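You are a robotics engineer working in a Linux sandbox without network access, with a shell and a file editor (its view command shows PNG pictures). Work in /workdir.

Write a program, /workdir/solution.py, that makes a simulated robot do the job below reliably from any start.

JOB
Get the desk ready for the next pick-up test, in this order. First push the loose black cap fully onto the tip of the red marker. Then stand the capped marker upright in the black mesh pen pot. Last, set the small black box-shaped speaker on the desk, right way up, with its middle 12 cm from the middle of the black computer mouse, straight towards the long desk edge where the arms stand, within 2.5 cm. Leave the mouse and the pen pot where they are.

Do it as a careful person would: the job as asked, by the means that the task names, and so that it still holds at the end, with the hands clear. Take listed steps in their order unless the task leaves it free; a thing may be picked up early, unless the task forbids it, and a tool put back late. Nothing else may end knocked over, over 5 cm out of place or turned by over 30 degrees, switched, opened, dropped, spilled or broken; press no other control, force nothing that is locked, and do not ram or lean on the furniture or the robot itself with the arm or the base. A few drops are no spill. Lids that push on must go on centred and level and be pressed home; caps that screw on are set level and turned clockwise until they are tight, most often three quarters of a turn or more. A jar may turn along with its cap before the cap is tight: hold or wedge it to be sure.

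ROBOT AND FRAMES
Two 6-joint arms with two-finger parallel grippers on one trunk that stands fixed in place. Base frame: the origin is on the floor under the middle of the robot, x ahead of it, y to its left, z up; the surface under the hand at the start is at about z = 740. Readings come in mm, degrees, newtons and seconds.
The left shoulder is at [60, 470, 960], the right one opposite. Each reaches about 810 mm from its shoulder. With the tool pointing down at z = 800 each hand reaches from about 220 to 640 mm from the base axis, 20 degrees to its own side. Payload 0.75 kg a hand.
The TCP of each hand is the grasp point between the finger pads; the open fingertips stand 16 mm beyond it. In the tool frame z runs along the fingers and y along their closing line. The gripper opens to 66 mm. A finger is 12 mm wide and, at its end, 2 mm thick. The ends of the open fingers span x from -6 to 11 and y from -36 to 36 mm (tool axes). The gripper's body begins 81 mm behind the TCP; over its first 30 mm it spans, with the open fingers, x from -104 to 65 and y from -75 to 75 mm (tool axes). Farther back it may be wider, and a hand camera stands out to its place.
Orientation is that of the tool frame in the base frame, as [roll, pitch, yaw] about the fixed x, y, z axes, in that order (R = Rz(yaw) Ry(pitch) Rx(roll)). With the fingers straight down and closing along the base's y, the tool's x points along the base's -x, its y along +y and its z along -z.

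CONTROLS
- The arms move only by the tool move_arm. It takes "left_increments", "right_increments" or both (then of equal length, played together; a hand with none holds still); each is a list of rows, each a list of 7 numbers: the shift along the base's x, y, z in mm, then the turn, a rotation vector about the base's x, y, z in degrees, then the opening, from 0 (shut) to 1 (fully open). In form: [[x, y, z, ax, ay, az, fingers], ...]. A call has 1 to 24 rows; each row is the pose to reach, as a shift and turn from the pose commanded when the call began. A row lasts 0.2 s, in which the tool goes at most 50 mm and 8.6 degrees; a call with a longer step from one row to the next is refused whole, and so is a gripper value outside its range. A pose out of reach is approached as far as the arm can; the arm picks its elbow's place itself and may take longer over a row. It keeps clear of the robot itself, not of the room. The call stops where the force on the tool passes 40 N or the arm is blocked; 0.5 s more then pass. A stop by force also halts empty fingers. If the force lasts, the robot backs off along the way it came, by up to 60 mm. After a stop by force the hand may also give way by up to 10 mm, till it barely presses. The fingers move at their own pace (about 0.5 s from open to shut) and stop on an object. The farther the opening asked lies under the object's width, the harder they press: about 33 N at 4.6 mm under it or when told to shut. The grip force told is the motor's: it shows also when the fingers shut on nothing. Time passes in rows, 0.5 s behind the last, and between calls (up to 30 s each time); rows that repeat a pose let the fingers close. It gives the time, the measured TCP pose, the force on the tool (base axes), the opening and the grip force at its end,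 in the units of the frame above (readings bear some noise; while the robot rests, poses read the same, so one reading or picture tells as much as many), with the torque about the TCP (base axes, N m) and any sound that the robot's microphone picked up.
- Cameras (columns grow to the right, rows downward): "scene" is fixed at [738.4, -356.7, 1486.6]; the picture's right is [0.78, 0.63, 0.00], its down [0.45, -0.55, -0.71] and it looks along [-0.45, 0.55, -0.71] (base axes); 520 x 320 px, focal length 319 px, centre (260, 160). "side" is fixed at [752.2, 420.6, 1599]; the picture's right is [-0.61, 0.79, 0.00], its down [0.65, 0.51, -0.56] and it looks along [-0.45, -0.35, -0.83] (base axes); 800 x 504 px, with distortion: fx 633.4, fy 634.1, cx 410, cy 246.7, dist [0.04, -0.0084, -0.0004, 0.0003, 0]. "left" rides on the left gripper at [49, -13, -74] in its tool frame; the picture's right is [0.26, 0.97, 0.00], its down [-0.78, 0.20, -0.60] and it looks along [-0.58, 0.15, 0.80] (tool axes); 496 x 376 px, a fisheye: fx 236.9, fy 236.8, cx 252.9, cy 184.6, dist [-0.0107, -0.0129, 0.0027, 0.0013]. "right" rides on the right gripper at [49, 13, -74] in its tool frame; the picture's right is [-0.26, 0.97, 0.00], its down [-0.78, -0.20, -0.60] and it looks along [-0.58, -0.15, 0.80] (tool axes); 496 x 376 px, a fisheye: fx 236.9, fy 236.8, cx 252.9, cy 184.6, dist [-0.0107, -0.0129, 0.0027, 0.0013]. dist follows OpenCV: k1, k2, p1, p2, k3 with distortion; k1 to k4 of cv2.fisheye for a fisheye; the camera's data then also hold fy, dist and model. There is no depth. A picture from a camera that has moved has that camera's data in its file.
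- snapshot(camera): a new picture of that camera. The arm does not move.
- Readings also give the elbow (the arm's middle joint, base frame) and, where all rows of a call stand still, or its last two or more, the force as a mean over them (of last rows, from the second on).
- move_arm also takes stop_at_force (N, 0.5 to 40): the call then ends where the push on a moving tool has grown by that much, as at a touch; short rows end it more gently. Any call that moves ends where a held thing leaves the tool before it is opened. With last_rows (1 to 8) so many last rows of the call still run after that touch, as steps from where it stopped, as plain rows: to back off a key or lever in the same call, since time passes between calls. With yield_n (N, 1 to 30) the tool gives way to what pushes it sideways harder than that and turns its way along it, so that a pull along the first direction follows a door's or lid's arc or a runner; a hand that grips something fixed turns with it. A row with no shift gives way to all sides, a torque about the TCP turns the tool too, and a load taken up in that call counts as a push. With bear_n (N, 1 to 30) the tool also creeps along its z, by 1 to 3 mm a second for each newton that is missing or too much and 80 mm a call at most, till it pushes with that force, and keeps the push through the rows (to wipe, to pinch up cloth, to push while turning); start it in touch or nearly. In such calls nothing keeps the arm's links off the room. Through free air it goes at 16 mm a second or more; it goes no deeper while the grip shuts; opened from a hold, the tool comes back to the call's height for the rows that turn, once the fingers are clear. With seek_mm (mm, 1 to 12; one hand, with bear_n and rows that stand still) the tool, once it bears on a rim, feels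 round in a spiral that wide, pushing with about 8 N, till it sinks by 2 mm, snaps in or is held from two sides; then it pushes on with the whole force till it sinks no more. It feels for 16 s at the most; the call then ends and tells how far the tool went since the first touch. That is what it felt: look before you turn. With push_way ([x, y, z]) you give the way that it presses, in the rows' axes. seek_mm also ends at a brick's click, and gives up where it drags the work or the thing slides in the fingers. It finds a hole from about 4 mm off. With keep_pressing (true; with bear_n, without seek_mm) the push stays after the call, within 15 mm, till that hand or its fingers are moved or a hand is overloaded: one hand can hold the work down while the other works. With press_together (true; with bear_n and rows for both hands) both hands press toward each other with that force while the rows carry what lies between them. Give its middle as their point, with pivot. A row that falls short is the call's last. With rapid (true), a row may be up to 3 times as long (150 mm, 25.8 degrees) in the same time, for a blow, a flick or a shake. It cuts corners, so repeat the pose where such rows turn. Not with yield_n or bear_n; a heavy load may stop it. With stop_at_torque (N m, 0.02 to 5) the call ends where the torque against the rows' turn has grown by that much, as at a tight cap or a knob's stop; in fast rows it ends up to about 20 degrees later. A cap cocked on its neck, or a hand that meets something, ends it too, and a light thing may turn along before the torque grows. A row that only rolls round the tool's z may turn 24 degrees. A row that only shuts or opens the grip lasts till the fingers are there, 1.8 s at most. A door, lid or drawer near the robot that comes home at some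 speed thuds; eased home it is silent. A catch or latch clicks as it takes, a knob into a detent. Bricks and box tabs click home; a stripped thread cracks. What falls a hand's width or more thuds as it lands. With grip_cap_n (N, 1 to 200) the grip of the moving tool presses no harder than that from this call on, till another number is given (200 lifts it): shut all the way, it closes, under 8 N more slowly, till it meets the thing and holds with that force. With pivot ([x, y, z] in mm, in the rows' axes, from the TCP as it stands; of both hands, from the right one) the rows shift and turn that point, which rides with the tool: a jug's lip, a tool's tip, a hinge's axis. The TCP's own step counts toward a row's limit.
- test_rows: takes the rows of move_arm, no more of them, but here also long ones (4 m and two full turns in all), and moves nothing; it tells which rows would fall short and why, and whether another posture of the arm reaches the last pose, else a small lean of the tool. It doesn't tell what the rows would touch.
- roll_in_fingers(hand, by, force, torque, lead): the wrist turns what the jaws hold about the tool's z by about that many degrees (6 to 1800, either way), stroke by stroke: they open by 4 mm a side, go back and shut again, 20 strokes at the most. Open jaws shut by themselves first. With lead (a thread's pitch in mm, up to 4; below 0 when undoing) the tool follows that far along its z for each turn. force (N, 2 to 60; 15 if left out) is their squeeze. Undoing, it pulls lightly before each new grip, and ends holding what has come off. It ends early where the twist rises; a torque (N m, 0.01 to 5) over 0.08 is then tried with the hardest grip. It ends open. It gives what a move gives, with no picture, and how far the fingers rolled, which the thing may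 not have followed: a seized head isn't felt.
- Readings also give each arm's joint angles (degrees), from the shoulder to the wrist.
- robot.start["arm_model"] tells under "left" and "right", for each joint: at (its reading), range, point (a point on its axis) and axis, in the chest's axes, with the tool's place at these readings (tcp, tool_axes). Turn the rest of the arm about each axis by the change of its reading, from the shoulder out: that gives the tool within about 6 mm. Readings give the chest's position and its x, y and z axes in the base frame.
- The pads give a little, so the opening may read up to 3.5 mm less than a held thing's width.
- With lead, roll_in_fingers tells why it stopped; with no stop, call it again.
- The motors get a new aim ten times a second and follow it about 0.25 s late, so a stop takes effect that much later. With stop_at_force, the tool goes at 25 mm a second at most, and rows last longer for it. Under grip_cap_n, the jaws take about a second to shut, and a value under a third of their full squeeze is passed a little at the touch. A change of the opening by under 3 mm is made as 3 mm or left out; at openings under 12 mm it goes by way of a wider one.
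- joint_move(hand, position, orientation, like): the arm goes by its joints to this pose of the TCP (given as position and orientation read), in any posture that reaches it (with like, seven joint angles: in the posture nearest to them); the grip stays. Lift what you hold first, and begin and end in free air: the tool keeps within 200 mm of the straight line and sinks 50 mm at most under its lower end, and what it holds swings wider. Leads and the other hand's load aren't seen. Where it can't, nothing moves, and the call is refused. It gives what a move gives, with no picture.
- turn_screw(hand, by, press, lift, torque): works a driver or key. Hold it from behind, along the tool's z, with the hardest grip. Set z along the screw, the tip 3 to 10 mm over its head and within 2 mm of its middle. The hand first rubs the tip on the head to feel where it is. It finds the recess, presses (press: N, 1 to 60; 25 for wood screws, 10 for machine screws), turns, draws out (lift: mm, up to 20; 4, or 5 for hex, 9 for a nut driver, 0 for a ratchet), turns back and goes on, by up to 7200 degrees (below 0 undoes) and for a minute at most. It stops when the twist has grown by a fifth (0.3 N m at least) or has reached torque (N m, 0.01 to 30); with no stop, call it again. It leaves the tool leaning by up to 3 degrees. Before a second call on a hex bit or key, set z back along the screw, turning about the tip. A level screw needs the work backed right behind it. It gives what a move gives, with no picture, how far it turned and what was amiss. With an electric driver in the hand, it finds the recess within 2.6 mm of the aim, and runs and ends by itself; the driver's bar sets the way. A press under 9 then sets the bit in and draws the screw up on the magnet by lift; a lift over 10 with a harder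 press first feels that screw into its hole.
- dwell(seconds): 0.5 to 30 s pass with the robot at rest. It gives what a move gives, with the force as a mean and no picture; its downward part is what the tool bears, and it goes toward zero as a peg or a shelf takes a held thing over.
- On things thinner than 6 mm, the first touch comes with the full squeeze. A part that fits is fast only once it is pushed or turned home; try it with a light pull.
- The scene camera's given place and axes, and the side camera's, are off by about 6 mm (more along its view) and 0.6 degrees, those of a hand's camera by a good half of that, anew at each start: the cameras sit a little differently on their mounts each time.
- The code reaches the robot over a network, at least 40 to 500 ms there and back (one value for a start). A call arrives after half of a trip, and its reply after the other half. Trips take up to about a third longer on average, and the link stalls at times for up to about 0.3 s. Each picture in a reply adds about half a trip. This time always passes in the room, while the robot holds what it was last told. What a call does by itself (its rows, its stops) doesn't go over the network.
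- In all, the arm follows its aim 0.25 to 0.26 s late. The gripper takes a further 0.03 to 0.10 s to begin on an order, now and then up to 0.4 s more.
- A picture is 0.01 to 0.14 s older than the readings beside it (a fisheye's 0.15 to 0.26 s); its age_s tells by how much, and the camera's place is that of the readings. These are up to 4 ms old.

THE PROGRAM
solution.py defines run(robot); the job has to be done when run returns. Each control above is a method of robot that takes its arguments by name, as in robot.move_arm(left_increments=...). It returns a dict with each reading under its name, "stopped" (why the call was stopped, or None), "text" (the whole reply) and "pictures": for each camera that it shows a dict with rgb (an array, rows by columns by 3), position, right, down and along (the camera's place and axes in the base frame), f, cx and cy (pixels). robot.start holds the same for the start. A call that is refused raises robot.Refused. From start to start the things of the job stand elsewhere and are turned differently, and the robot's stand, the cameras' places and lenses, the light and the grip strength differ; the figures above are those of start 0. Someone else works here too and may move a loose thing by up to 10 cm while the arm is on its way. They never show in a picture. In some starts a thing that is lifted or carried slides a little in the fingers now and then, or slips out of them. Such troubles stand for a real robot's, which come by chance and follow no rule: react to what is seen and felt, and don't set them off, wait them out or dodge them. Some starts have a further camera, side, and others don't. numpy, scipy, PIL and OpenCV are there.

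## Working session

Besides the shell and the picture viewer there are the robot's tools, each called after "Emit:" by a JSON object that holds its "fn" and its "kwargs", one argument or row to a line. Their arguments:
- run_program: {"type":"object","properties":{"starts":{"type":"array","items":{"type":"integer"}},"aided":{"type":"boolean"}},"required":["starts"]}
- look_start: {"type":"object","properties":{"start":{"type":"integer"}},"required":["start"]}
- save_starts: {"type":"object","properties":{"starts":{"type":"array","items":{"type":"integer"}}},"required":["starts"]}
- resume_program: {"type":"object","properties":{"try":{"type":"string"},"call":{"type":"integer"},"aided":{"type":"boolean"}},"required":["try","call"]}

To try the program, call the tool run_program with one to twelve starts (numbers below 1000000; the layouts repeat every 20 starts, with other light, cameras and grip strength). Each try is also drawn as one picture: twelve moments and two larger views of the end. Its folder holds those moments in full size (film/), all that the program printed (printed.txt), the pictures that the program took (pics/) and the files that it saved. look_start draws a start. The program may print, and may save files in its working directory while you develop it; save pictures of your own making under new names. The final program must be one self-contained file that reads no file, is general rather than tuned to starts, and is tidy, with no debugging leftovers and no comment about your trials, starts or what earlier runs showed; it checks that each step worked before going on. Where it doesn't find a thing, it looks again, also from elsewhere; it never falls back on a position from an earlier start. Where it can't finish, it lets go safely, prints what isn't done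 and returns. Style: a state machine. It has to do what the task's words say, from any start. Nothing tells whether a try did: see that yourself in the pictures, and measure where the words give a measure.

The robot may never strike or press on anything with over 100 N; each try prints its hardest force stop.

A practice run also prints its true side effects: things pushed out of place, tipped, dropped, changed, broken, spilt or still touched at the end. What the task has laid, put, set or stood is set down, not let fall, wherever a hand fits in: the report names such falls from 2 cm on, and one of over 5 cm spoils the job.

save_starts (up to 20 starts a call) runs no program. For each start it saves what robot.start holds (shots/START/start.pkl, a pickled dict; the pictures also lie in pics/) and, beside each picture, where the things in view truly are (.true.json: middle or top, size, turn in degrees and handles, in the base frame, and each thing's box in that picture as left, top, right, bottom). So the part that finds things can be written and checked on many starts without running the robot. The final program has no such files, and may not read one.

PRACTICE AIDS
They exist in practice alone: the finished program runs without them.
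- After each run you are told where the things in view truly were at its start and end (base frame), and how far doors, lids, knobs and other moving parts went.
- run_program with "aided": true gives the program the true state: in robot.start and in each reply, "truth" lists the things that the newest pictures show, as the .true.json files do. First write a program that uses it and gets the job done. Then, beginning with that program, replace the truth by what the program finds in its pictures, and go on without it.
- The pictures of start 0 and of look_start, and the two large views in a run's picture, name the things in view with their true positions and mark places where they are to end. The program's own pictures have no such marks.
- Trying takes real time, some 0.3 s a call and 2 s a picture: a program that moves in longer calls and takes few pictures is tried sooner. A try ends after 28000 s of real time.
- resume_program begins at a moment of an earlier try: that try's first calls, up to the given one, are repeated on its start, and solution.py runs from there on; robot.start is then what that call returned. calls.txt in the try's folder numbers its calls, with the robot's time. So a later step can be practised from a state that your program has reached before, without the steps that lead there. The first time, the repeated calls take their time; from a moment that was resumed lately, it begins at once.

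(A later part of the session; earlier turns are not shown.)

Emit:
{"fn": "run_program", "kwargs": {
  "starts": [153,161,97,135,201,213,217,202,203,204,205,206],
  "aided": true
}}

```text
start 153: the program ran to its end; ended at 646 s after 377 calls; force stops 0; side effects: none; picture: runs/053_start153/film.png
truly, at the start (base frame, mm): red marker middle [463.0, 50.0, 746.0], turned -90.0 degrees; pen pot middle [452.0, 180.0, 789.0], turned -35.0 degrees; small speaker middle [674.0, 130.0, 750.0], turned -29.0 degrees; desk top [645.0, -300.0, 740.0], turned -90.0 degrees; computer mouse middle [665.0, -48.0, 760.0], turned -89.0 degrees; red marker cap middle [550.0, 30.0, 765.0], turned -90.0 degrees; main mouse button middle [691.0, -35.0, 763.0], turned to -0.0 degrees (shut 0.0, open 2.0); mouse mat middle [570.0, 370.0, 742.0], turned -87.0 degrees; menu mouse button middle [695.0, -60.0, 762.0], turned to -0.0 degrees (shut 0.0, open 2.0); scroll wheel middle [696.0, -47.0, 761.0], turned to -0.0 degrees (shut 0.0, open 360.0)
truly, at the end (base frame, mm): red marker middle [449.0, 156.0, 807.0], turned -99.0 degrees; pen pot middle [452.0, 180.0, 789.0], turned -35.0 degrees; small speaker middle [544.0, -45.0, 750.0], turned -144.0 degrees; desk top [645.0, -300.0, 740.0], turned -90.0 degrees; computer mouse middle [665.0, -48.0, 760.0], turned -89.0 degrees; red marker cap middle [448.0, 147.0, 856.0], turned -168.0 degrees; mouse mat middle [570.0, 370.0, 742.0], turned -87.0 degrees; small usb plug middle [642.0, -312.0, 772.0], turned -2.0 degrees
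truly, parts that move: main mouse button turns from 0 (shut) to 2 (open) degrees: -0 at the start, -0 to -0 on the way, -0 at the end; menu mouse button turns from 0 (shut) to 2 (open) degrees: -0 at the start, -0 to -0 on the way, -0 at the end; scroll wheel turns from 0 (shut) to 360 (open) degrees: -0 at the start, -0 to -0 on the way, -0 at the end; back arrow key slides from 0 (shut) to 2 (open) mm: -0 at the start, -0 to -0 on the way, -0 at the end; down arrow key slides from 0 (shut) to 2 (open) mm: -0 at the start, -0 to -0 on the way, -0 at the end; second alt key slides from 0 (shut) to 2 (open) mm: -0 at the start, -0 to -0 on the way, -0 at the end; second ctrl key slides from 0 (shut) to 2 (open) mm: -0 at the start, -0 to -0 on the way, -0 at the end; board power socket slides from 0 (shut) to 0 (open) mm: 0 at the start, 0 to 0 on the way, 0 at the end
place_speaker: the speaker does not come off the finger here
The desk is ready.
378 calls, picks ['marker', 'cap', 'speaker', 'speaker'] pecks 1

start 161: the program ran to its end; ended at 535 s after 312 calls; force stops 0; side effects: none; picture: runs/053_start161/film.png
truly, at the start (base frame, mm): red marker middle [413.0, 0.0, 746.0], turned -90.0 degrees; pen pot middle [437.0, 79.0, 789.0], turned 167.0 degrees; small speaker middle [646.0, 113.0, 750.0], turned 170.0 degrees; desk top [595.0, -350.0, 740.0], turned -90.0 degrees; computer mouse middle [505.0, -84.0, 760.0], turned -89.0 degrees; red marker cap middle [500.0, -20.0, 765.0], turned -90.0 degrees; menu mouse button middle [535.0, -96.0, 762.0], turned to -0.0 degrees (shut 0.0, open 2.0); main mouse button middle [531.0, -71.0, 763.0], turned to -0.0 degrees (shut 0.0, open 2.0); mouse mat middle [520.0, 320.0,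 742.0], turned -87.0 degrees; small usb plug middle [592.0, -362.0, 772.0], turned -2.0 degrees; usb cable middle [665.0, -235.0, 747.0]
truly, at the end (base frame, mm): red marker middle [414.0, 69.0, 807.0], turned -155.0 degrees; pen pot middle [437.0, 79.0, 789.0], turned 167.0 degrees; small speaker middle [388.0, -85.0, 750.0], turned 147.0 degrees; desk top [595.0, -350.0, 740.0], turned -90.0 degrees; computer mouse middle [505.0, -84.0, 760.0], turned -89.0 degrees; red marker cap middle [407.0, 66.0, 857.0], turned -152.0 degrees; menu mouse button middle [535.0, -96.0, 762.0], turned to -0.0 degrees (shut 0.0, open 2.0); mouse mat middle [520.0, 320.0, 742.0], turned -87.0 degrees; main mouse button middle [531.0, -71.0, 763.0], turned to -0.0 degrees (shut 0.0, open 2.0); small usb plug middle [592.0, -362.0, 772.0], turned -2.0 degrees; round power plug middle [645.0, -384.0, 774.0], turned -2.0 degrees; seventh lead plug middle [626.0, -439.0, 785.0], turned -92.0 degrees; usb cable middle [665.0, -235.0, 747.0]; eighth lead plug middle [618.0, -450.0, 785.0], turned -92.0 degrees; board power socket middle [645.0, -400.0, 774.0], slid to 0.0 (shut 0.0, open 0.0); green circuit board middle [626.0, -443.0, 769.0], turned -92.0 degrees
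truly, parts that move: menu mouse button turns from 0 (shut) to 2 (open) degrees: -0 at the start, -0 to -0 on the way, -0 at the end; main mouse button turns from 0 (shut) to 2 (open) degrees: -0 at the start, -0 to -0 on the way, -0 at the end; scroll wheel turns from 0 (shut) to 360 (open) degrees: -0 at the start, -0 to -0 on the way, -0 at the end; board power socket slides from 0 (shut) to 0 (open) mm: 0 at the start, 0 to 0 on the way, 0 at the end; down arrow key slides from 0 (shut) to 2 (open) mm: -0 at the start, -0 to -0 on the way, -0 at the end; forward arrow key slides from 0 (shut) to 2 (open) mm: -0 at the start, -0 to -0 on the way, -0 at the end; back arrow key slides from 0 (shut) to 2 (open) mm: -0 at the start, -0 to -0 on the way, -0 at the end; second ctrl key slides from 0 (shut) to 2 (open) mm: -0 at the start, -0 to -0 on the way, -0 at the end
The desk is ready.
313 calls, picks ['marker', 'marker', 'cap', 'speaker'] pecks 2

start 97: the program ran to its end; ended at 594 s after 320 calls; force stops 0; side effects: none; picture: runs/053_start97/film.png
truly, at the start (base frame, mm): red marker middle [413.0, -50.0, 746.0], turned -90.0 degrees; pen pot middle [284.0, 133.0, 789.0], turned -39.0 degrees; small speaker middle [640.0, 74.0, 750.0], turned -74.0 degrees; desk top [595.0, -400.0, 740.0], turned -90.0 degrees; computer mouse middle [615.0, -205.0, 760.0], turned -89.0 degrees; mouse mat middle [520.0, 270.0, 742.0], turned -87.0 degrees; red marker cap middle [500.0, -70.0, 765.0], turned -90.0 degrees
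truly, at the end (base frame, mm): red marker middle [278.0, 121.0, 807.0], turned -122.0 degrees; pen pot middle [284.0, 133.0, 789.0], turned -39.0 degrees; small speaker middle [498.0, -206.0, 750.0], turned -39.0 degrees; desk top [595.0, -400.0, 740.0], turned -90.0 degrees; computer mouse middle [615.0, -205.0, 760.0], turned -89.0 degrees; red marker cap middle [278.0, 121.0, 857.0], turned -132.0 degrees; mouse mat middle [520.0, 270.0, 742.0], turned -87.0 degrees; small usb plug middle [592.0, -412.0, 772.0], turned -2.0 degrees; main mouse button middle [641.0, -192.0, 763.0], turned to -0.0 degrees (shut 0.0, open 2.0); menu mouse button middle [645.0, -217.0, 762.0], turned to -0.0 degrees (shut 0.0, open 2.0); scroll wheel middle [646.0, -204.0, 761.0], turned to -0.0 degrees (shut 0.0, open 360.0); board usb socket middle [591.0, -449.0, 772.0], slid to 0.0 (shut 0.0, open 0.0); usb cable middle [665.0, -285.0, 747.0]; round power plug middle [645.0, -434.0, 774.0], turned -2.0 degrees; board power socket middle [645.0, -450.0, 774.0], slid to 0.0 (shut 0.0, open 0.0); seventh lead plug middle [626.0, -488.0, 785.0], turned -92.0 degrees
truly, parts that move: main mouse button turns from 0 (shut) to 2 (open) degrees: -0 at the start, -0 to -0 on the way, -0 at the end; scroll wheel turns from 0 (shut) to 360 (open) degrees: -0 at the start, -0 to -0 on the way, -0 at the end; menu mouse button turns from 0 (shut) to 2 (open) degrees: -0 at the start, -0 to -0 on the way, -0 at the end; back arrow key slides from 0 (shut) to 2 (open) mm: -0 at the start, -0 to -0 on the way, -0 at the end; second alt key slides from 0 (shut) to 2 (open) mm: -0 at the start, -0 to -0 on the way, -0 at the end; space key slides from 0 (shut) to 2 (open) mm: -0 at the start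, -0 to -0 on the way, -0 at the end; down arrow key slides from 0 (shut) to 2 (open) mm: -0 at the start, -0 to -0 on the way, -0 at the end; second ctrl key slides from 0 (shut) to 2 (open) mm: -0 at the start, -0 to -0 on the way, -0 at the end
The desk is ready.
321 calls, picks ['marker', 'cap', 'speaker', 'speaker'] pecks 3

start 135: the program ran to its end; ended at 432 s after 290 calls; force stops 0; side effects: none; picture: runs/053_start135/film.png
truly, at the start (base frame, mm): red marker middle [413.0, 0.0, 746.0], turned -90.0 degrees; pen pot middle [328.0, 128.0, 789.0], turned 178.0 degrees; small speaker middle [452.0, 123.0, 750.0], turned 170.0 degrees; desk top [595.0, -350.0, 740.0], turned -90.0 degrees; computer mouse middle [553.0, -145.0, 760.0], turned -89.0 degrees; red marker cap middle [500.0, -20.0, 765.0], turned -90.0 degrees; main mouse button middle [579.0, -132.0, 763.0], turned to -0.0 degrees (shut 0.0, open 2.0); scroll wheel middle [584.0, -144.0, 761.0], turned to -0.0 degrees (shut 0.0, open 360.0); menu mouse button middle [583.0, -157.0, 762.0], turned to -0.0 degrees (shut 0.0, open 2.0)
truly, at the end (base frame, mm): red marker middle [350.0, 136.0, 807.0], turned 21.0 degrees; pen pot middle [328.0, 128.0, 789.0], turned 178.0 degrees; small speaker middle [435.0, -144.0, 750.0], turned 147.0 degrees; desk top [595.0, -350.0, 740.0], turned -90.0 degrees; computer mouse middle [553.0, -145.0, 760.0], turned -89.0 degrees; red marker cap middle [359.0, 140.0, 856.0], turned -5.0 degrees; mouse mat middle [520.0, 320.0, 742.0], turned -87.0 degrees; menu mouse button middle [583.0, -157.0, 762.0], turned to -0.0 degrees (shut 0.0, open 2.0); main mouse button middle [579.0, -132.0, 763.0], turned to -0.0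 degrees (shut 0.0, open 2.0); scroll wheel middle [584.0, -144.0, 761.0], turned to -0.0 degrees (shut 0.0, open 360.0); small usb plug middle [592.0, -362.0, 772.0], turned -2.0 degrees; round power plug middle [645.0, -384.0, 774.0], turned -2.0 degrees; eighth lead plug middle [619.0, -450.0, 785.0], turned -92.0 degrees; usb cable middle [665.0, -235.0, 747.0]; board power socket middle [645.0, -400.0, 774.0], slid to 0.0 (shut 0.0, open 0.0); green circuit board middle [626.0, -443.0, 769.0], turned -92.0 degrees
truly, parts that move: main mouse button turns from 0 (shut) to 2 (open) degrees: -0 at the start, -0 to -0 on the way, -0 at the end; scroll wheel turns from 0 (shut) to 360 (open) degrees: -0 at the start, -0 to -0 on the way, -0 at the end; menu mouse button turns from 0 (shut) to 2 (open) degrees: -0 at the start, -0 to -0 on the way, -0 at the end; second alt key slides from 0 (shut) to 2 (open) mm: -0 at the start, -0 to -0 on the way, -0 at the end; space key slides from 0 (shut) to 2 (open) mm: -0 at the start, -0 to -0 on the way, -0 at the end; alt key slides from 0 (shut) to 2 (open) mm: -0 at the start, -0 to -0 on the way, -0 at the end; board power socket slides from 0 (shut) to 0 (open) mm: 0 at the start, 0 to 0 on the way, 0 at the end; board usb socket slides from 0 (shut) to 0 (open) mm: 0 at the start, 0 to 0 on the way, 0 at the end
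survey: moved meanwhile: speaker
The desk is ready.
291 calls, picks ['marker', 'cap', 'speaker', 'speaker'] pecks 1

start 201: the program ran to its end; ended at 478 s after 305 calls; force stops 0; side effects: none; picture: runs/053_start201/film.png
truly, at the start (base frame, mm): red marker middle [413.0, 0.0, 746.0], turned -90.0 degrees; pen pot middle [437.0, 79.0, 789.0], turned 167.0 degrees; small speaker middle [646.0, 113.0, 750.0], turned 170.0 degrees; desk top [595.0, -350.0, 740.0], turned -90.0 degrees; computer mouse middle [505.0, -84.0, 760.0], turned -89.0 degrees; red marker cap middle [500.0, -20.0, 765.0], turned -90.0 degrees; menu mouse button middle [535.0, -96.0, 762.0], turned to -0.0 degrees (shut 0.0, open 2.0); main mouse button middle [531.0, -71.0, 763.0], turned to -0.0 degrees (shut 0.0, open 2.0); mouse mat middle [520.0, 320.0, 742.0], turned -87.0 degrees; small usb plug middle [592.0, -362.0, 772.0], turned -2.0 degrees; usb cable middle [665.0, -235.0, 747.0]
truly, at the end (base frame, mm): red marker middle [428.0, 58.0, 807.0], turned -119.0 degrees; pen pot middle [437.0, 79.0, 789.0], turned 167.0 degrees; small speaker middle [380.0, -86.0, 750.0], turned 150.0 degrees; desk top [595.0, -350.0, 740.0], turned -90.0 degrees; computer mouse middle [505.0, -84.0, 760.0], turned -89.0 degrees; red marker cap middle [424.0, 49.0, 856.0], turned -87.0 degrees; menu mouse button middle [535.0, -96.0, 762.0], turned to -0.0 degrees (shut 0.0, open 2.0); mouse mat middle [520.0, 320.0, 742.0], turned -87.0 degrees; main mouse button middle [531.0, -71.0, 763.0], turned to -0.0 degrees (shut 0.0, open 2.0); small usb plug middle [592.0, -362.0, 772.0], turned -2.0 degrees; round power plug middle [645.0, -384.0, 774.0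], turned -2.0 degrees; eighth lead plug middle [619.0, -450.0, 785.0], turned -92.0 degrees; usb cable middle [665.0, -235.0, 747.0]; board power socket middle [645.0, -400.0, 774.0], slid to 0.0 (shut 0.0, open 0.0); green circuit board middle [626.0, -443.0, 769.0], turned -92.0 degrees; wide tape strip middle [551.0, -526.0, 740.0], turned -90.0 degrees
truly, parts that move: menu mouse button turns from 0 (shut) to 2 (open) degrees: -0 at the start, -0 to -0 on the way, -0 at the end; main mouse button turns from 0 (shut) to 2 (open) degrees: -0 at the start, -0 to -0 on the way, -0 at the end; scroll wheel turns from 0 (shut) to 360 (open) degrees: -0 at the start, -0 to -0 on the way, -0 at the end; second charger bay slides from 0 (shut) to 0 (open) mm: -0 at the start, -0 to -0 on the way, -0 at the end; board power socket slides from 0 (shut) to 0 (open) mm: 0 at the start, 0 to 0 on the way, 0 at the end; down arrow key slides from 0 (shut) to 2 (open) mm: -0 at the start, -0 to -0 on the way, -0 at the end; forward arrow key slides from 0 (shut) to 2 (open) mm: -0 at the start, -0 to -0 on the way, -0 at the end; back arrow key slides from 0 (shut) to 2 (open) mm: -0 at the start, -0 to -0 on the way, -0 at the end
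The desk is ready.
306 calls, picks ['marker', 'marker', 'cap', 'speaker'] pecks 5

start 213: the program ran to its end; ended at 597 s after 321 calls; force stops 0; side effects: none; picture: runs/053_start213/film.png
truly, at the start (base frame, mm): red marker middle [463.0, 50.0, 746.0], turned -90.0 degrees; pen pot middle [452.0, 180.0, 789.0], turned -35.0 degrees; small speaker middle [674.0, 130.0, 750.0], turned -30.0 degrees; desk top [645.0, -300.0, 740.0], turned -90.0 degrees; computer mouse middle [665.0, -49.0, 760.0], turned -89.0 degrees; red marker cap middle [550.0, 30.0, 765.0], turned -90.0 degrees; mouse mat middle [570.0, 370.0, 742.0], turned -87.0 degrees
truly, at the end (base frame, mm): red marker middle [449.0, 166.0, 807.0], turned -104.0 degrees; pen pot middle [452.0, 180.0, 789.0], turned -35.0 degrees; small speaker middle [543.0, -51.0, 750.0], turned -41.0 degrees; computer mouse middle [665.0, -49.0, 760.0], turned -89.0 degrees; red marker cap middle [449.0, 166.0, 857.0], turned -166.0 degrees; mouse mat middle [570.0, 370.0, 742.0], turned -87.0 degrees; small usb plug middle [642.0, -312.0, 772.0], turned -2.0 degrees; first lead plug middle [556.0, -526.0, 756.0], turned -70.0 degrees; first signal lead middle [584.0, -520.0, 779.0]; green circuit board middle [676.0, -393.0, 769.0], turned -92.0 degrees; wide tape strip middle [600.0, -476.0, 740.0], turned -90.0 degrees; round power plug middle [695.0, -334.0, 774.0], turned -2.0 degrees
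truly, parts that move: main mouse button turns from 0 (shut) to 2 (open) degrees: -0 at the start, -0 to -0 on the way, -0 at the end; scroll wheel turns from 0 (shut) to 360 (open) degrees: -0 at the start, -0 to -0 on the way, -0 at the end; menu mouse button turns from 0 (shut) to 2 (open) degrees: -0 at the start, -0 to -0 on the way, -0 at the end; back arrow key slides from 0 (shut) to 2 (open) mm: -0 at the start, -0 to -0 on the way, -0 at the end; down arrow key slides from 0 (shut) to 2 (open) mm: -0 at the start, -0 to -0 on the way, -0 at the end; second alt key slides from 0 (shut) to 2 (open) mm: -0 at the start, -0 to -0 on the way, -0 at the end; second ctrl key slides from 0 (shut) to 2 (open) mm: -0 at the start, -0 to -0 on the way, -0 at the end; space key slides from 0 (shut) to 2 (open) mm: -0 at the start, -0 to -0 on the way, -0 at the end
cap_marker: the cap does not come into line with the marker
The desk is ready.
322 calls, picks ['marker', 'cap', 'speaker'] pecks 2

start 217: the program ran to its end; ended at 549 s after 288 calls; force stops 0; side effects: none; picture: runs/053_start217/film.png
truly, at the start (base frame, mm): red marker middle [413.0, -50.0, 746.0], turned -90.0 degrees; pen pot middle [284.0, 133.0, 789.0], turned -39.0 degrees; small speaker middle [640.0, 74.0, 750.0], turned -74.0 degrees; desk top [595.0, -400.0, 740.0], turned -90.0 degrees; computer mouse middle [615.0, -205.0, 760.0], turned -89.0 degrees; red marker cap middle [500.0, -70.0, 765.0], turned -90.0 degrees; mouse mat middle [520.0, 270.0, 742.0], turned -87.0 degrees
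truly, at the end (base frame, mm): red marker middle [273.0, 112.0, 807.0], turned -113.0 degrees; pen pot middle [284.0, 133.0, 789.0], turned -39.0 degrees; small speaker middle [496.0, -205.0, 750.0], turned -39.0 degrees; desk top [595.0, -400.0, 740.0], turned -90.0 degrees; computer mouse middle [615.0, -205.0, 760.0], turned -89.0 degrees; red marker cap middle [270.0, 104.0, 856.0], turned -152.0 degrees; mouse mat middle [520.0, 270.0, 742.0], turned -87.0 degrees; small usb plug middle [592.0, -412.0, 772.0], turned -2.0 degrees; main mouse button middle [641.0, -192.0, 763.0], turned to -0.0 degrees (shut 0.0, open 2.0); menu mouse button middle [645.0, -217.0, 762.0], turned to -0.0 degrees (shut 0.0, open 2.0); scroll wheel middle [646.0, -204.0, 761.0], turned to -0.0 degrees (shut 0.0, open 360.0); board usb socket middle [591.0, -449.0, 772.0], slid to 0.0 (shut 0.0, open 0.0); usb cable middle [665.0, -285.0, 747.0]; round power plug middle [645.0, -434.0, 774.0], turned -2.0 degrees; board power socket middle [645.0, -450.0, 774.0], slid to 0.0 (shut 0.0, open 0.0); seventh lead plug middle [626.0, -488.0, 785.0], turned -92.0 degrees
truly, parts that move: main mouse button turns from 0 (shut) to 2 (open) degrees: -0 at the start, -0 to -0 on the way, -0 at the end; scroll wheel turns from 0 (shut) to 360 (open) degrees: -0 at the start, -0 to -0 on the way, -0 at the end; menu mouse button turns from 0 (shut) to 2 (open) degrees: -0 at the start, -0 to -0 on the way, -0 at the end; back arrow key slides from 0 (shut) to 2 (open) mm: -0 at the start, -0 to -0 on the way, -0 at the end; second alt key slides from 0 (shut) to 2 (open) mm: -0 at the start, -0 to -0 on the way, -0 at the end; down arrow key slides from 0 (shut) to 2 (open) mm: -0 at the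 start, -0 to -0 on the way, -0 at the end; space key slides from 0 (shut) to 2 (open) mm: -0 at the start, -0 to -0 on the way, -0 at the end; second ctrl key slides from 0 (shut) to 2 (open) mm: -0 at the start, -0 to -0 on the way, -0 at the end
The desk is ready.
289 calls, picks ['marker', 'cap', 'speaker', 'speaker'] pecks 1

start 202: the program ran to its end; ended at 474 s after 249 calls; force stops 0; side effects: none; picture: runs/053_start202/film.png
truly, at the start (base frame, mm): red marker middle [413.0, 50.0, 746.0], turned -90.0 degrees; pen pot middle [408.0, 158.0, 789.0], turned -68.0 degrees; small speaker middle [608.0, 171.0, 750.0], turned 144.0 degrees; desk top [595.0, -300.0, 740.0], turned -90.0 degrees; computer mouse middle [468.0, -105.0, 760.0], turned -89.0 degrees; red marker cap middle [500.0, 30.0, 765.0], turned -90.0 degrees; mouse mat middle [520.0, 370.0, 742.0], turned -87.0 degrees; main mouse button middle [494.0, -92.0, 763.0], turned to -0.0 degrees (shut 0.0, open 2.0); menu mouse button middle [498.0, -117.0, 762.0], turned to -0.0 degrees (shut 0.0, open 2.0); scroll wheel middle [499.0, -104.0, 761.0], turned to -0.0 degrees (shut 0.0, open 360.0)
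truly, at the end (base frame, mm): red marker middle [355.0, 132.0, 807.0], turned 8.0 degrees; pen pot middle [343.0, 131.0, 789.0], turned -70.0 degrees; small speaker middle [350.0, -107.0, 750.0], turned 118.0 degrees; desk top [595.0, -300.0, 740.0], turned -90.0 degrees; computer mouse middle [468.0, -105.0, 760.0], turned -89.0 degrees; red marker cap middle [355.0, 132.0, 857.0], turned -9.0 degrees; menu mouse button middle [498.0, -117.0, 762.0], turned to -0.0 degrees (shut 0.0, open 2.0); scroll wheel middle [499.0, -104.0, 761.0], turned to -0.0 degrees (shut 0.0, open 360.0); main mouse button middle [494.0, -92.0, 763.0], turned to -0.0 degrees (shut 0.0, open 2.0); small usb plug middle [592.0, -312.0, 772.0], turned -2.0 degrees; mouse mat middle [520.0, 370.0, 742.0], turned -87.0 degrees; board usb socket middle [591.0, -349.0, 772.0], slid to 0.0 (shut 0.0, open 0.0); seventh lead plug middle [626.0, -389.0, 785.0], turned -92.0 degrees; round power plug middle [645.0, -334.0, 774.0], turned -2.0 degrees; green circuit board middle [626.0, -393.0, 769.0], turned -92.0 degrees; board power socket middle [645.0, -350.0, 774.0], slid to 0.0 (shut 0.0, open 0.0)
truly, parts that move: main mouse button turns from 0 (shut) to 2 (open) degrees: -0 at the start, -0 to -0 on the way, -0 at the end; menu mouse button turns from 0 (shut) to 2 (open) degrees: -0 at the start, -0 to -0 on the way, -0 at the end; scroll wheel turns from 0 (shut) to 360 (open) degrees: -0 at the start, -0 to -0 on the way, -0 at the end; board usb socket slides from 0 (shut) to 0 (open) mm: 0 at the start, 0 to 0 on the way, 0 at the end; second alt key slides from 0 (shut) to 2 (open) mm: -0 at the start, -0 to -0 on the way, -0 at the end; second ctrl key slides from 0 (shut) to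 2 (open) mm: -0 at the start, -0 to -0 on the way, -0 at the end; space key slides from 0 (shut) to 2 (open) mm: -0 at the start, -0 to -0 on the way, -0 at the end; board power socket slides from 0 (shut) to 0 (open) mm: 0 at the start, 0 to 0 on the way, 0 at the end
fetch_parts: moved meanwhile: pot
The desk is ready.
250 calls, picks ['marker', 'cap', 'speaker'] pecks 1

start 203: the program ran to its end; ended at 496 s after 286 calls; force stops 0; side effects: none; picture: runs/053_start203/film.png
truly, at the start (base frame, mm): red marker middle [413.0, 0.0, 746.0], turned -90.0 degrees; pen pot middle [324.0, 212.0, 789.0], turned 33.0 degrees; small speaker middle [645.0, 99.0, 750.0], turned -97.0 degrees; desk top [595.0, -350.0, 740.0], turned -90.0 degrees; computer mouse middle [637.0, -137.0, 760.0], turned -89.0 degrees; red marker cap middle [500.0, -20.0, 765.0], turned -90.0 degrees; main mouse button middle [663.0, -124.0, 763.0], turned to -0.0 degrees (shut 0.0, open 2.0); small usb plug middle [592.0, -362.0, 772.0], turned -2.0 degrees
truly, at the end (base frame, mm): red marker middle [314.0, 190.0, 807.0], turned -115.0 degrees; pen pot middle [324.0, 212.0, 789.0], turned 34.0 degrees; small speaker middle [514.0, -139.0, 750.0], turned -138.0 degrees; desk top [595.0, -350.0, 740.0], turned -90.0 degrees; computer mouse middle [637.0, -137.0, 760.0], turned -89.0 degrees; red marker cap middle [310.0, 182.0, 856.0], turned -132.0 degrees; mouse mat middle [520.0, 320.0, 742.0], turned -87.0 degrees; small usb plug middle [592.0, -362.0, 772.0], turned -2.0 degrees; board usb socket middle [591.0, -399.0, 772.0], slid to 0.0 (shut 0.0, open 0.0); round power plug middle [645.0, -384.0, 774.0], turned -2.0 degrees; seventh lead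 plug middle [626.0, -438.0, 785.0], turned -92.0 degrees; eighth lead plug middle [619.0, -450.0, 785.0], turned -92.0 degrees; usb cable middle [665.0, -235.0, 747.0]; board power socket middle [645.0, -400.0, 774.0], slid to 0.0 (shut 0.0, open 0.0); menu mouse button middle [667.0, -149.0, 762.0], turned to -0.0 degrees (shut 0.0, open 2.0); green circuit board middle [626.0, -443.0, 769.0], turned -92.0 degrees
truly, parts that move: main mouse button turns from 0 (shut) to 2 (open) degrees: -0 at the start, -0 to -0 on the way, -0 at the end; scroll wheel turns from 0 (shut) to 360 (open) degrees: -0 at the start, -0 to -0 on the way, -0 at the end; menu mouse button turns from 0 (shut) to 2 (open) degrees: -0 at the start, -0 to -0 on the way, -0 at the end; board usb socket slides from 0 (shut) to 0 (open) mm: 0 at the start, 0 to 0 on the way, 0 at the end; back arrow key slides from 0 (shut) to 2 (open) mm: -0 at the start, -0 to -0 on the way, -0 at the end; second alt key slides from 0 (shut) to 2 (open) mm: -0 at the start, -0 to -0 on the way, -0 at the end; down arrow key slides from 0 (shut) to 2 (open) mm: -0 at the start, -0 to -0 on the way, -0 at the end; second ctrl key slides from 0 (shut) to 2 (open) mm: -0 at the start, -0 to -0 on the way, -0 at the end
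The desk is ready.
287 calls, picks ['marker', 'cap', 'speaker', 'speaker'] pecks 2

start 204: the program ran to its end; ended at 707 s after 445 calls; force stops 0; side effects: none; picture: runs/053_start204/film.png
truly, at the start (base frame, mm): red marker middle [463.0, 50.0, 746.0], turned -90.0 degrees; pen pot middle [325.0, 84.0, 789.0], turned 171.0 degrees; small speaker middle [510.0, 162.0, 750.0], turned 103.0 degrees; desk top [645.0, -300.0, 740.0], turned -90.0 degrees; computer mouse middle [677.0, 41.0, 760.0], turned -89.0 degrees; red marker cap middle [550.0, 30.0, 765.0], turned -90.0 degrees; mouse mat middle [570.0, 370.0, 742.0], turned -87.0 degrees
truly, at the end (base frame, mm): red marker middle [314.0, 64.0, 807.0], turned -122.0 degrees; pen pot middle [325.0, 84.0, 789.0], turned 171.0 degrees; small speaker middle [552.0, 38.0, 750.0], turned 141.0 degrees; desk top [645.0, -300.0, 740.0], turned -90.0 degrees; computer mouse middle [677.0, 41.0, 760.0], turned -89.0 degrees; red marker cap middle [308.0, 56.0, 856.0], turned -144.0 degrees; mouse mat middle [570.0, 370.0, 742.0], turned -87.0 degrees; small usb plug middle [642.0, -312.0, 772.0], turned -2.0 degrees; first signal lead middle [584.0, -520.0, 779.0]; first lead plug middle [556.0, -526.0, 756.0], turned -70.0 degrees; green circuit board middle [676.0, -393.0, 769.0], turned -92.0 degrees; wide tape strip middle [601.0, -476.0, 740.0], turned -90.0 degrees; round power plug middle [695.0, -334.0, 774.0], turned -2.0 degrees; board power socket middle [695.0, -350.0, 774.0], slid to 0.0 (shut 0.0, open 0.0); small chip middle [569.0, -526.0, 751.0], turned -70.0 degrees
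truly, parts that move: left carton flap turns from 180 (shut) to 0 (open) degrees: -0 at the start, -0 to -0 on the way, -0 at the end; main mouse button turns from 0 (shut) to 2 (open) degrees: -0 at the start, -0 to -0 on the way, -0 at the end; scroll wheel turns from 0 (shut) to 360 (open) degrees: -0 at the start, -0 to -0 on the way, -0 at the end; menu mouse button turns from 0 (shut) to 2 (open) degrees: -0 at the start, -0 to -0 on the way, -0 at the end; back arrow key slides from 0 (shut) to 2 (open) mm: -0 at the start, -0 to -0 on the way, -0 at the end; second alt key slides from 0 (shut) to 2 (open) mm: -0 at the start, -0 to -0 on the way, -0 at the end; space key slides from 0 (shut) to 2 (open) mm: -0 at the start, -0 to -0 on the way, -0 at the end; second ctrl key slides from 0 (shut) to 2 (open) mm: -0 at the start, -0 to -0 on the way, -0 at the end
pass_on: the hand cannot get at the desk
fetch_parts: moved meanwhile: marker
The desk is ready.
446 calls, picks ['marker', 'marker', 'marker', 'cap', 'speaker'] pecks 6

start 205: the program ran to its end; ended at 591 s after 357 calls; force stops 0; side effects: none; picture: runs/053_start205/film.png
truly, at the start (base frame, mm): red marker middle [413.0, -50.0, 746.0], turned -90.0 degrees; pen pot middle [375.0, 90.0, 789.0], turned -26.0 degrees; small speaker middle [578.0, 1.0, 750.0], turned -27.0 degrees; desk top [595.0, -400.0, 740.0], turned -90.0 degrees; computer mouse middle [640.0, -104.0, 760.0], turned -89.0 degrees; red marker cap middle [500.0, -70.0, 765.0], turned -90.0 degrees; mouse mat middle [520.0, 270.0, 742.0], turned -87.0 degrees; main mouse button middle [666.0, -90.0, 763.0], turned to -0.0 degrees (shut 0.0, open 2.0); menu mouse button middle [670.0,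 -115.0, 762.0], turned to -0.0 degrees (shut 0.0, open 2.0)
truly, at the end (base frame, mm): red marker middle [399.0, 93.0, 807.0], turned 10.0 degrees; pen pot middle [375.0, 90.0, 789.0], turned -26.0 degrees; small speaker middle [519.0, -102.0, 750.0], turned -88.0 degrees; desk top [595.0, -400.0, 740.0], turned -90.0 degrees; computer mouse middle [640.0, -104.0, 760.0], turned -89.0 degrees; red marker cap middle [408.0, 94.0, 856.0], turned -10.0 degrees; mouse mat middle [520.0, 270.0, 742.0], turned -87.0 degrees; small usb plug middle [592.0, -412.0, 772.0], turned -2.0 degrees; usb cable middle [665.0, -285.0, 747.0]; menu mouse button middle [670.0, -115.0, 762.0], turned to -0.0 degrees (shut 0.0, open 2.0); round power plug middle [645.0, -434.0, 774.0], turned -2.0 degrees; main mouse button middle [666.0, -90.0, 763.0], turned to -0.0 degrees (shut 0.0, open 2.0); scroll wheel middle [671.0, -102.0, 761.0], turned to -0.0 degrees (shut 0.0, open 360.0)
truly, parts that move: main mouse button turns from 0 (shut) to 2 (open) degrees: -0 at the start, -0 to -0 on the way, -0 at the end; menu mouse button turns from 0 (shut) to 2 (open) degrees: -0 at the start, -0 to -0 on the way, -0 at the end; scroll wheel turns from 0 (shut) to 360 (open) degrees: -0 at the start, -0 to -0 on the way, -0 at the end; back arrow key slides from 0 (shut) to 2 (open) mm: -0 at the start, -0 to -0 on the way, -0 at the end; second alt key slides from 0 (shut) to 2 (open) mm: -0 at the start, -0 to -0 on the way, -0 at the end; second ctrl key slides from 0 (shut) to 2 (open) mm: -0 at the start, -0 to -0 on the way, -0 at the end; space key slides from 0 (shut) to 2 (open) mm: -0 at the start, -0 to -0 on the way, -0 at the end; alt key slides from 0 (shut) to 2 (open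) mm: -0 at the start, -0 to -0 on the way, -0 at the end
The desk is ready.
358 calls, picks ['marker', 'cap', 'speaker', 'speaker'] pecks 19

start 206: the program ran to its end; ended at 535 s after 256 calls; force stops 0; side effects: none; picture: runs/053_start206/film.png
truly, at the start (base frame, mm): red marker middle [413.0, 50.0, 746.0], turned -90.0 degrees; pen pot middle [291.0, 280.0, 789.0], turned -48.0 degrees; small speaker middle [495.0, 214.0, 750.0], turned 103.0 degrees; desk top [595.0, -300.0, 740.0], turned -90.0 degrees; computer mouse middle [641.0, -58.0, 760.0], turned -89.0 degrees; red marker cap middle [500.0, 30.0, 765.0], turned -90.0 degrees; main mouse button middle [667.0, -45.0, 763.0], turned to -0.0 degrees (shut 0.0, open 2.0); menu mouse button middle [671.0, -70.0, 762.0], turned to -0.0 degrees (shut 0.0, open 2.0); scroll wheel middle [672.0, -57.0, 761.0], turned to -0.0 degrees (shut 0.0, open 360.0); small usb plug middle [592.0, -312.0, 772.0], turned -2.0 degrees; usb cable middle [665.0, -185.0, 747.0]; board usb socket middle [591.0, -349.0, 772.0], slid to 0.0 (shut 0.0, open 0.0)
truly, at the end (base frame, mm): red marker middle [300.0, 287.0, 807.0], turned -129.0 degrees; pen pot middle [291.0, 280.0, 789.0], turned -48.0 degrees; small speaker middle [514.0, -60.0, 750.0], turned 124.0 degrees; desk top [595.0, -300.0, 740.0], turned -90.0 degrees; computer mouse middle [641.0, -58.0, 760.0], turned -89.0 degrees; red marker cap middle [300.0, 287.0, 857.0], turned -32.0 degrees; mouse mat middle [520.0, 370.0, 742.0], turned -87.0 degrees; small usb plug middle [592.0, -312.0, 772.0], turned -2.0 degrees; board usb socket middle [591.0, -349.0, 772.0], slid to 0.0 (shut 0.0, open 0.0); round power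 plug middle [645.0, -334.0, 774.0], turned -2.0 degrees; green circuit board middle [626.0, -393.0, 769.0], turned -92.0 degrees; board power socket middle [645.0, -350.0, 774.0], slid to 0.0 (shut 0.0, open 0.0); first signal lead middle [534.0, -520.0, 779.0]; wide tape strip middle [551.0, -476.0, 740.0], turned -90.0 degrees; first lead plug middle [506.0, -526.0, 756.0], turned -70.0 degrees; usb cable middle [665.0, -185.0, 747.0]
truly, parts that move: main mouse button turns from 0 (shut) to 2 (open) degrees: -0 at the start, -0 to -0 on the way, -0 at the end; menu mouse button turns from 0 (shut) to 2 (open) degrees: -0 at the start, -0 to -0 on the way, -0 at the end; scroll wheel turns from 0 (shut) to 360 (open) degrees: -0 at the start, -0 to -0 on the way, -0 at the end; board usb socket slides from 0 (shut) to 0 (open) mm: 0 at the start, 0 to 0 on the way, 0 at the end; back arrow key slides from 0 (shut) to 2 (open) mm: -0 at the start, -0 to -0 on the way, -0 at the end; second alt key slides from 0 (shut) to 2 (open) mm: -0 at the start, -0 to -0 on the way, -0 at the end; down arrow key slides from 0 (shut) to 2 (open) mm: -0 at the start, -0 to -0 on the way, -0 at the end; second ctrl key slides from 0 (shut) to 2 (open) mm: -0 at the start, -0 to -0 on the way, -0 at the end
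The desk is ready.
257 calls, picks ['marker', 'cap', 'speaker'] pecks 5
```

```bash
cd /workdir; sed -n 1,42p runs/053_start204/trace.txt | cut -c1-190; echo; grep -n "look\|stroke\|squeeze" runs/053_start205/trace.txt | cut -c1-170 | head -70
```

```text
[0 0s]    seen mou [682.  35.] h3 s1.39 e[ 5. -6.] | spe [514. 156.] h102 s1.67 e[ 4. -6.] | mar [466.  44.] h1 s1.34 e[ 3. -6.] | cap [554.  23.] h0 s1.14 e[ 4. -7.] | pot [328.  79.] h-0 s
[0 0s] == take marker left 9.9 (0, 15, -15, 30, -30, -42) ['right']
[5 12s]    seen mou 0.87 e9 | spe 1.59 e7 | mar 1.26 e8 | cap 0.79 e9 | pot 0.68 e8
[10 21s]    seen mou 0.91 e5 | spe 1.50 e3 | mar 1.53 e4 | cap 0.84 e5
[10 21s]    close mar [469.  48.] h-1 s0.95 e[ 6. -2.] z-1 skew [-1.1 -1.4  0.3]
[15 30s]    seen mou 1.17 e10 | spe 1.17 e9 | mar 1.11 e6 | cap 0.86 e10
[15 30s]    close mar [467.  48.] h-1 s0.96 e[ 4. -2.] z-2 skew [-1.5 -0.4  0.4]
[20 43s]    touch 2.4 [0.6, -1.3, 8.3]
[22 46s]    shut left 10.5 30.5
[23 48s] == pass_on
[27 48s]    seen mou 0.87 e17 | spe 1.15 e17 | cap 0.87 e18
[33 61s]    seen mou 0.97 e16 | spe 1.15 e17 | cap 0.83 e18
[34 61s]    in_fingers [(0.49, array([-4.4,  0.6, -2.6, -6.4,  0.3])), (0.58, array([-9.8, -0.4, -5.8, 68.8, -0.5]))]
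!! pass_on: the hand cannot get at the desk
[34 61s] == recover
[34 61s] == survey
[41 80s]    seen mou 0.97 e16 | spe 1.14 e16 | cap 0.81 e18
[46 88s]    seen mou 1.40 e11 | spe 1.62 e10 | cap 1.21 e12
[51 97s]    seen mou 1.37 e10 | spe 1.62 e9 | cap 1.22 e11
[56 104s]    seen mou 0.93 e13 | spe 1.12 e12 | cap 0.83 e14 | pot 0.45 e16
[56 104s] == pass_on
[61 115s]    seen mou 0.94 e16 | spe 1.13 e16 | cap 0.80 e18
[68 134s]    seen mou 0.97 e9 | spe 1.21 e9 | cap 1.28 e10 | pot 0.33 e2
[69 134s]    in_fingers [(0.5, array([ -4.7,   0.7,  -4.7, -13.8,   0.6])), (0.5, array([ -4.7,   0.7,  -4.3, -16.1,   0.4]))]
[80 159s]    touch -1.6 [-6.6, 9.1, 5.2]
[83 163s] == survey
[87 163s]    seen mou 1.20 e5 | spe 1.20 e3 | cap 1.46 e5 | pot 0.40 e3 | mar 1.60 e6
[93 178s]    seen mou 1.47 e9 | spe 1.64 e7 | cap 1.26 e8 | mar 1.33 e10 | pot 0.63 e8
[98 187s]    seen mou 1.90 e9 | spe 2.12 e7 | mar 1.79 e10 | cap 1.70 e8 | pot 0.62 e8
[98 187s] == take marker right 0.8 (28,) []
[103 200s]    seen mou 1.31 e9 | spe 1.57 e8 | cap 1.20 e10 | mar 1.29 e11 | pot 0.42 e10
[109 214s]    seen mou 0.90 e4 | spe 1.11 e2 | cap 1.46 e5 | mar 1.63 e5 | pot 0.90 e5
[109 214s]    close mar [443.  32.] h77 s0.96 e[1. 4.] z-4 skew [ 4.4 -1.8 -0.2]
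[115 224s]    seen mou 0.90 e4 | spe 1.12 e3 | cap 1.31 e7 | mar 1.42 e4 | pot 0.82 e6
!! fetch_parts: moved meanwhile: marker
[115 224s] == recover
[115 224s] == survey
[120 233s]    seen mou 1.50 e5 | spe 1.66 e3 | cap 1.81 e4 | mar 1.90 e4 | pot 0.97 e3
[126 247s]    seen mou 1.98 e9 | spe 2.18 e7 | mar 1.69 e9 | cap 1.81 e9 | pot 0.54 e8
[126 247s] == take marker right 12.6 (0, 15, -15, 30, -30, -42) ['right']
[131 260s]    seen mou 1.62 e13 | spe 1.61 e11 | cap 1.29 e13 | mar 1.21 e12 | pot 0.44 e13
[136 272s]    seen mou 0.92 e4 | spe 1.11 e3 | cap 1.19 e6 | mar 1.34 e4 | pot 0.85 e7

24:[76 143s]    look 0.65 0.86 0.63 0.28 off [ 27.7   9.9 -16.2] t14.8 true d 26 dp [-0.4  8.   6.6] sk [ 0.3 -1.1 -3.2 -1.8  2.3  1.7]
25:[81 151s]    look 0.65 0.86 0.59 0.17 off [15.9 -2.1 -1.8] t1.5 true d 13 dp [-5.1  9.1  6.8] sk [-0.3 -1.6 -1.4 -0.6  3.1  3.6]
26:[86 155s]    look 0.66 0.86 0.60 0.28 off [ 9.8 -1.7 -1.4] t0.3 true d 8 dp [-5.7  8.9  6.9] sk [-0.3 -1.6 -1.3 -0.6  3.1  3.7]
27:[93 161s]    look 0.64 0.86 0.53 0.40 off [2.4 0.5 1. ] t0.6 true d 0 dp [-5.6  8.5  7.1] sk [-0.2 -1.6 -1.4 -0.7  3.   3.7]
28:[101 169s]    look 0.55 0.86 0.44 0.44 off [-8.1 -1.  -0.1] t0.7 true d -9 dp [-5.2  8.2  7.2] sk [-0.2 -1.8 -1.5 -0.6  3.3  3.6]
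29:[102 173s]    stroke -19 [-13.4  -1.2   1.4] [11.1, -7.6, 0.6]
30:[103 176s]    stroke -19 [-13.4  -0.4   1.7] [10.4, -6.3, -0.2]
31:[104 178s]    stroke -19 [-13.1   0.5  -0.1] [-1.8, 6.1, -3.8]
32:[105 181s]    stroke -19 [-13.4  -1.    0.9] [17.8, -14.3, 1.2]
33:[106 182s]    stroke -7 [-5.8  0.2 -0.2] [-4.0, 2.1, -3.4]
34:[112 187s]    look 0.58 0.86 0.48 0.42 off [-7.3 -0.4  0.6] t0.4 true d -8 dp [-5.3  8.   7.1] sk [-0.2 -1.9 -1.6 -0.6  3.4  3.7]
35:[113 190s]    stroke -19 [-13.8  -0.5   1.8] [-4.6, 7.6, -2.5]
36:[114 193s]    stroke -19 [-13.5  -0.2   0.8] [2.8, 1.8, -1.5]
37:[115 196s]    stroke -19 [-13.4  -0.1   1.3] [-8.4, 12.6, -4.1]
38:[116 198s]    stroke -19 [-13.3   0.5   1.4] [17.4, -13.1, 1.7]
39:[117 200s]    stroke -7 [-7.1  1.7  0.8] [-6.6, 5.5, -3.3]
40:[124 205s]    look 0.56 0.86 0.45 0.40 off [-8.7  0.3 -0.8] t0.8 true d -9 dp [-5.6  7.8  7. ] sk [-0.1 -1.9 -1.6 -0.6  3.5  3.7]
41:[125 209s]    stroke -19 [-13.9  -1.6   0.6] [0.4, 4.4, 0.2]
42:[126 211s]    stroke -19 [-13.7   1.7   1.9] [9.1, -4.4, 0.1]
43:[127 214s]    stroke -19 [-13.7  -0.2   2.1] [8.2, -3.3, -0.8]
44:[128 217s]    stroke -19 [-13.6  -0.5   2.1] [11.0, -5.9, 1.2]
45:[129 218s]    stroke -7 [-7.4  0.6  0.5] [-4.8, 3.5, -3.5]
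46:[135 223s]    look 0.56 0.86 0.45 0.43 off [-9.7  0.1 -1.2] t0.5 true d -11 dp [-5.9  7.3  7.3] sk [-0.2 -2.  -1.7 -0.7  3.6  3.7]
47:[136 226s]    stroke -19 [-14.5  -1.    2.5] [-9.5, 12.8, -3.2]
48:[137 229s]    stroke -19 [-14.2   0.5   1.3] [1.9, 1.0, -2.9]
49:[138 232s]    stroke -19 [-14.2  -0.4   2.5] [11.2, -7.9, -0.5]
50:[139 234s]    stroke -19 [-14.1  -0.3   1.1] [0.6, 2.4, -2.7]
51:[140 236s]    stroke -7 [-7.4  2.2  2.5] [-0.9, 0.1, -2.7]
52:[149 243s]    look 0.55 0.86 0.44 0.41 off [-7.9  0.3 -1.3] t0.2 true d -8 dp [-5.9  7.3  7.1] sk [-0.1 -2.1 -1.7 -0.6  3.6  3.7]
53:[150 247s]    stroke -19 [-14.3  -3.1  -0.3] [5.6, -2.3, -1.8]
54:[151 250s]    stroke -19 [-14.4   0.1   2.1] [10.6, -6.1, 0.8]
55:[152 252s]    stroke -19 [-18.2  -0.3  -0.5] [4.5, -2.5, -2.0]
56:[153 254s]    stroke -27 [-23.8  -1.1  -0.7] [19.9, -17.9, 1.5]
57:[154 255s]    squeeze 5 [-36.7  -0.7  -1.5] [6.0, 28.0]
59:[155 257s]    squeeze 12 [-37.8  -0.   -1.4] [9.0, 21.0]
60:[156 258s]    squeeze 8 [-37.7  -0.3  -1.4] [5.0, 13.0]
61:[157 260s]    squeeze 0 [-37.7  -0.2  -1.2] [4.0, 5.0]
62:[160 261s]    look 0.25 0.76 0.71 0.17 off [-38.1  -1.6  -1.1] t1.2 true d -38 dp [-5.5  6.3  5.8] sk [-0.2 -1.8 -1.9 -0.6  3.6  3.8]
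```

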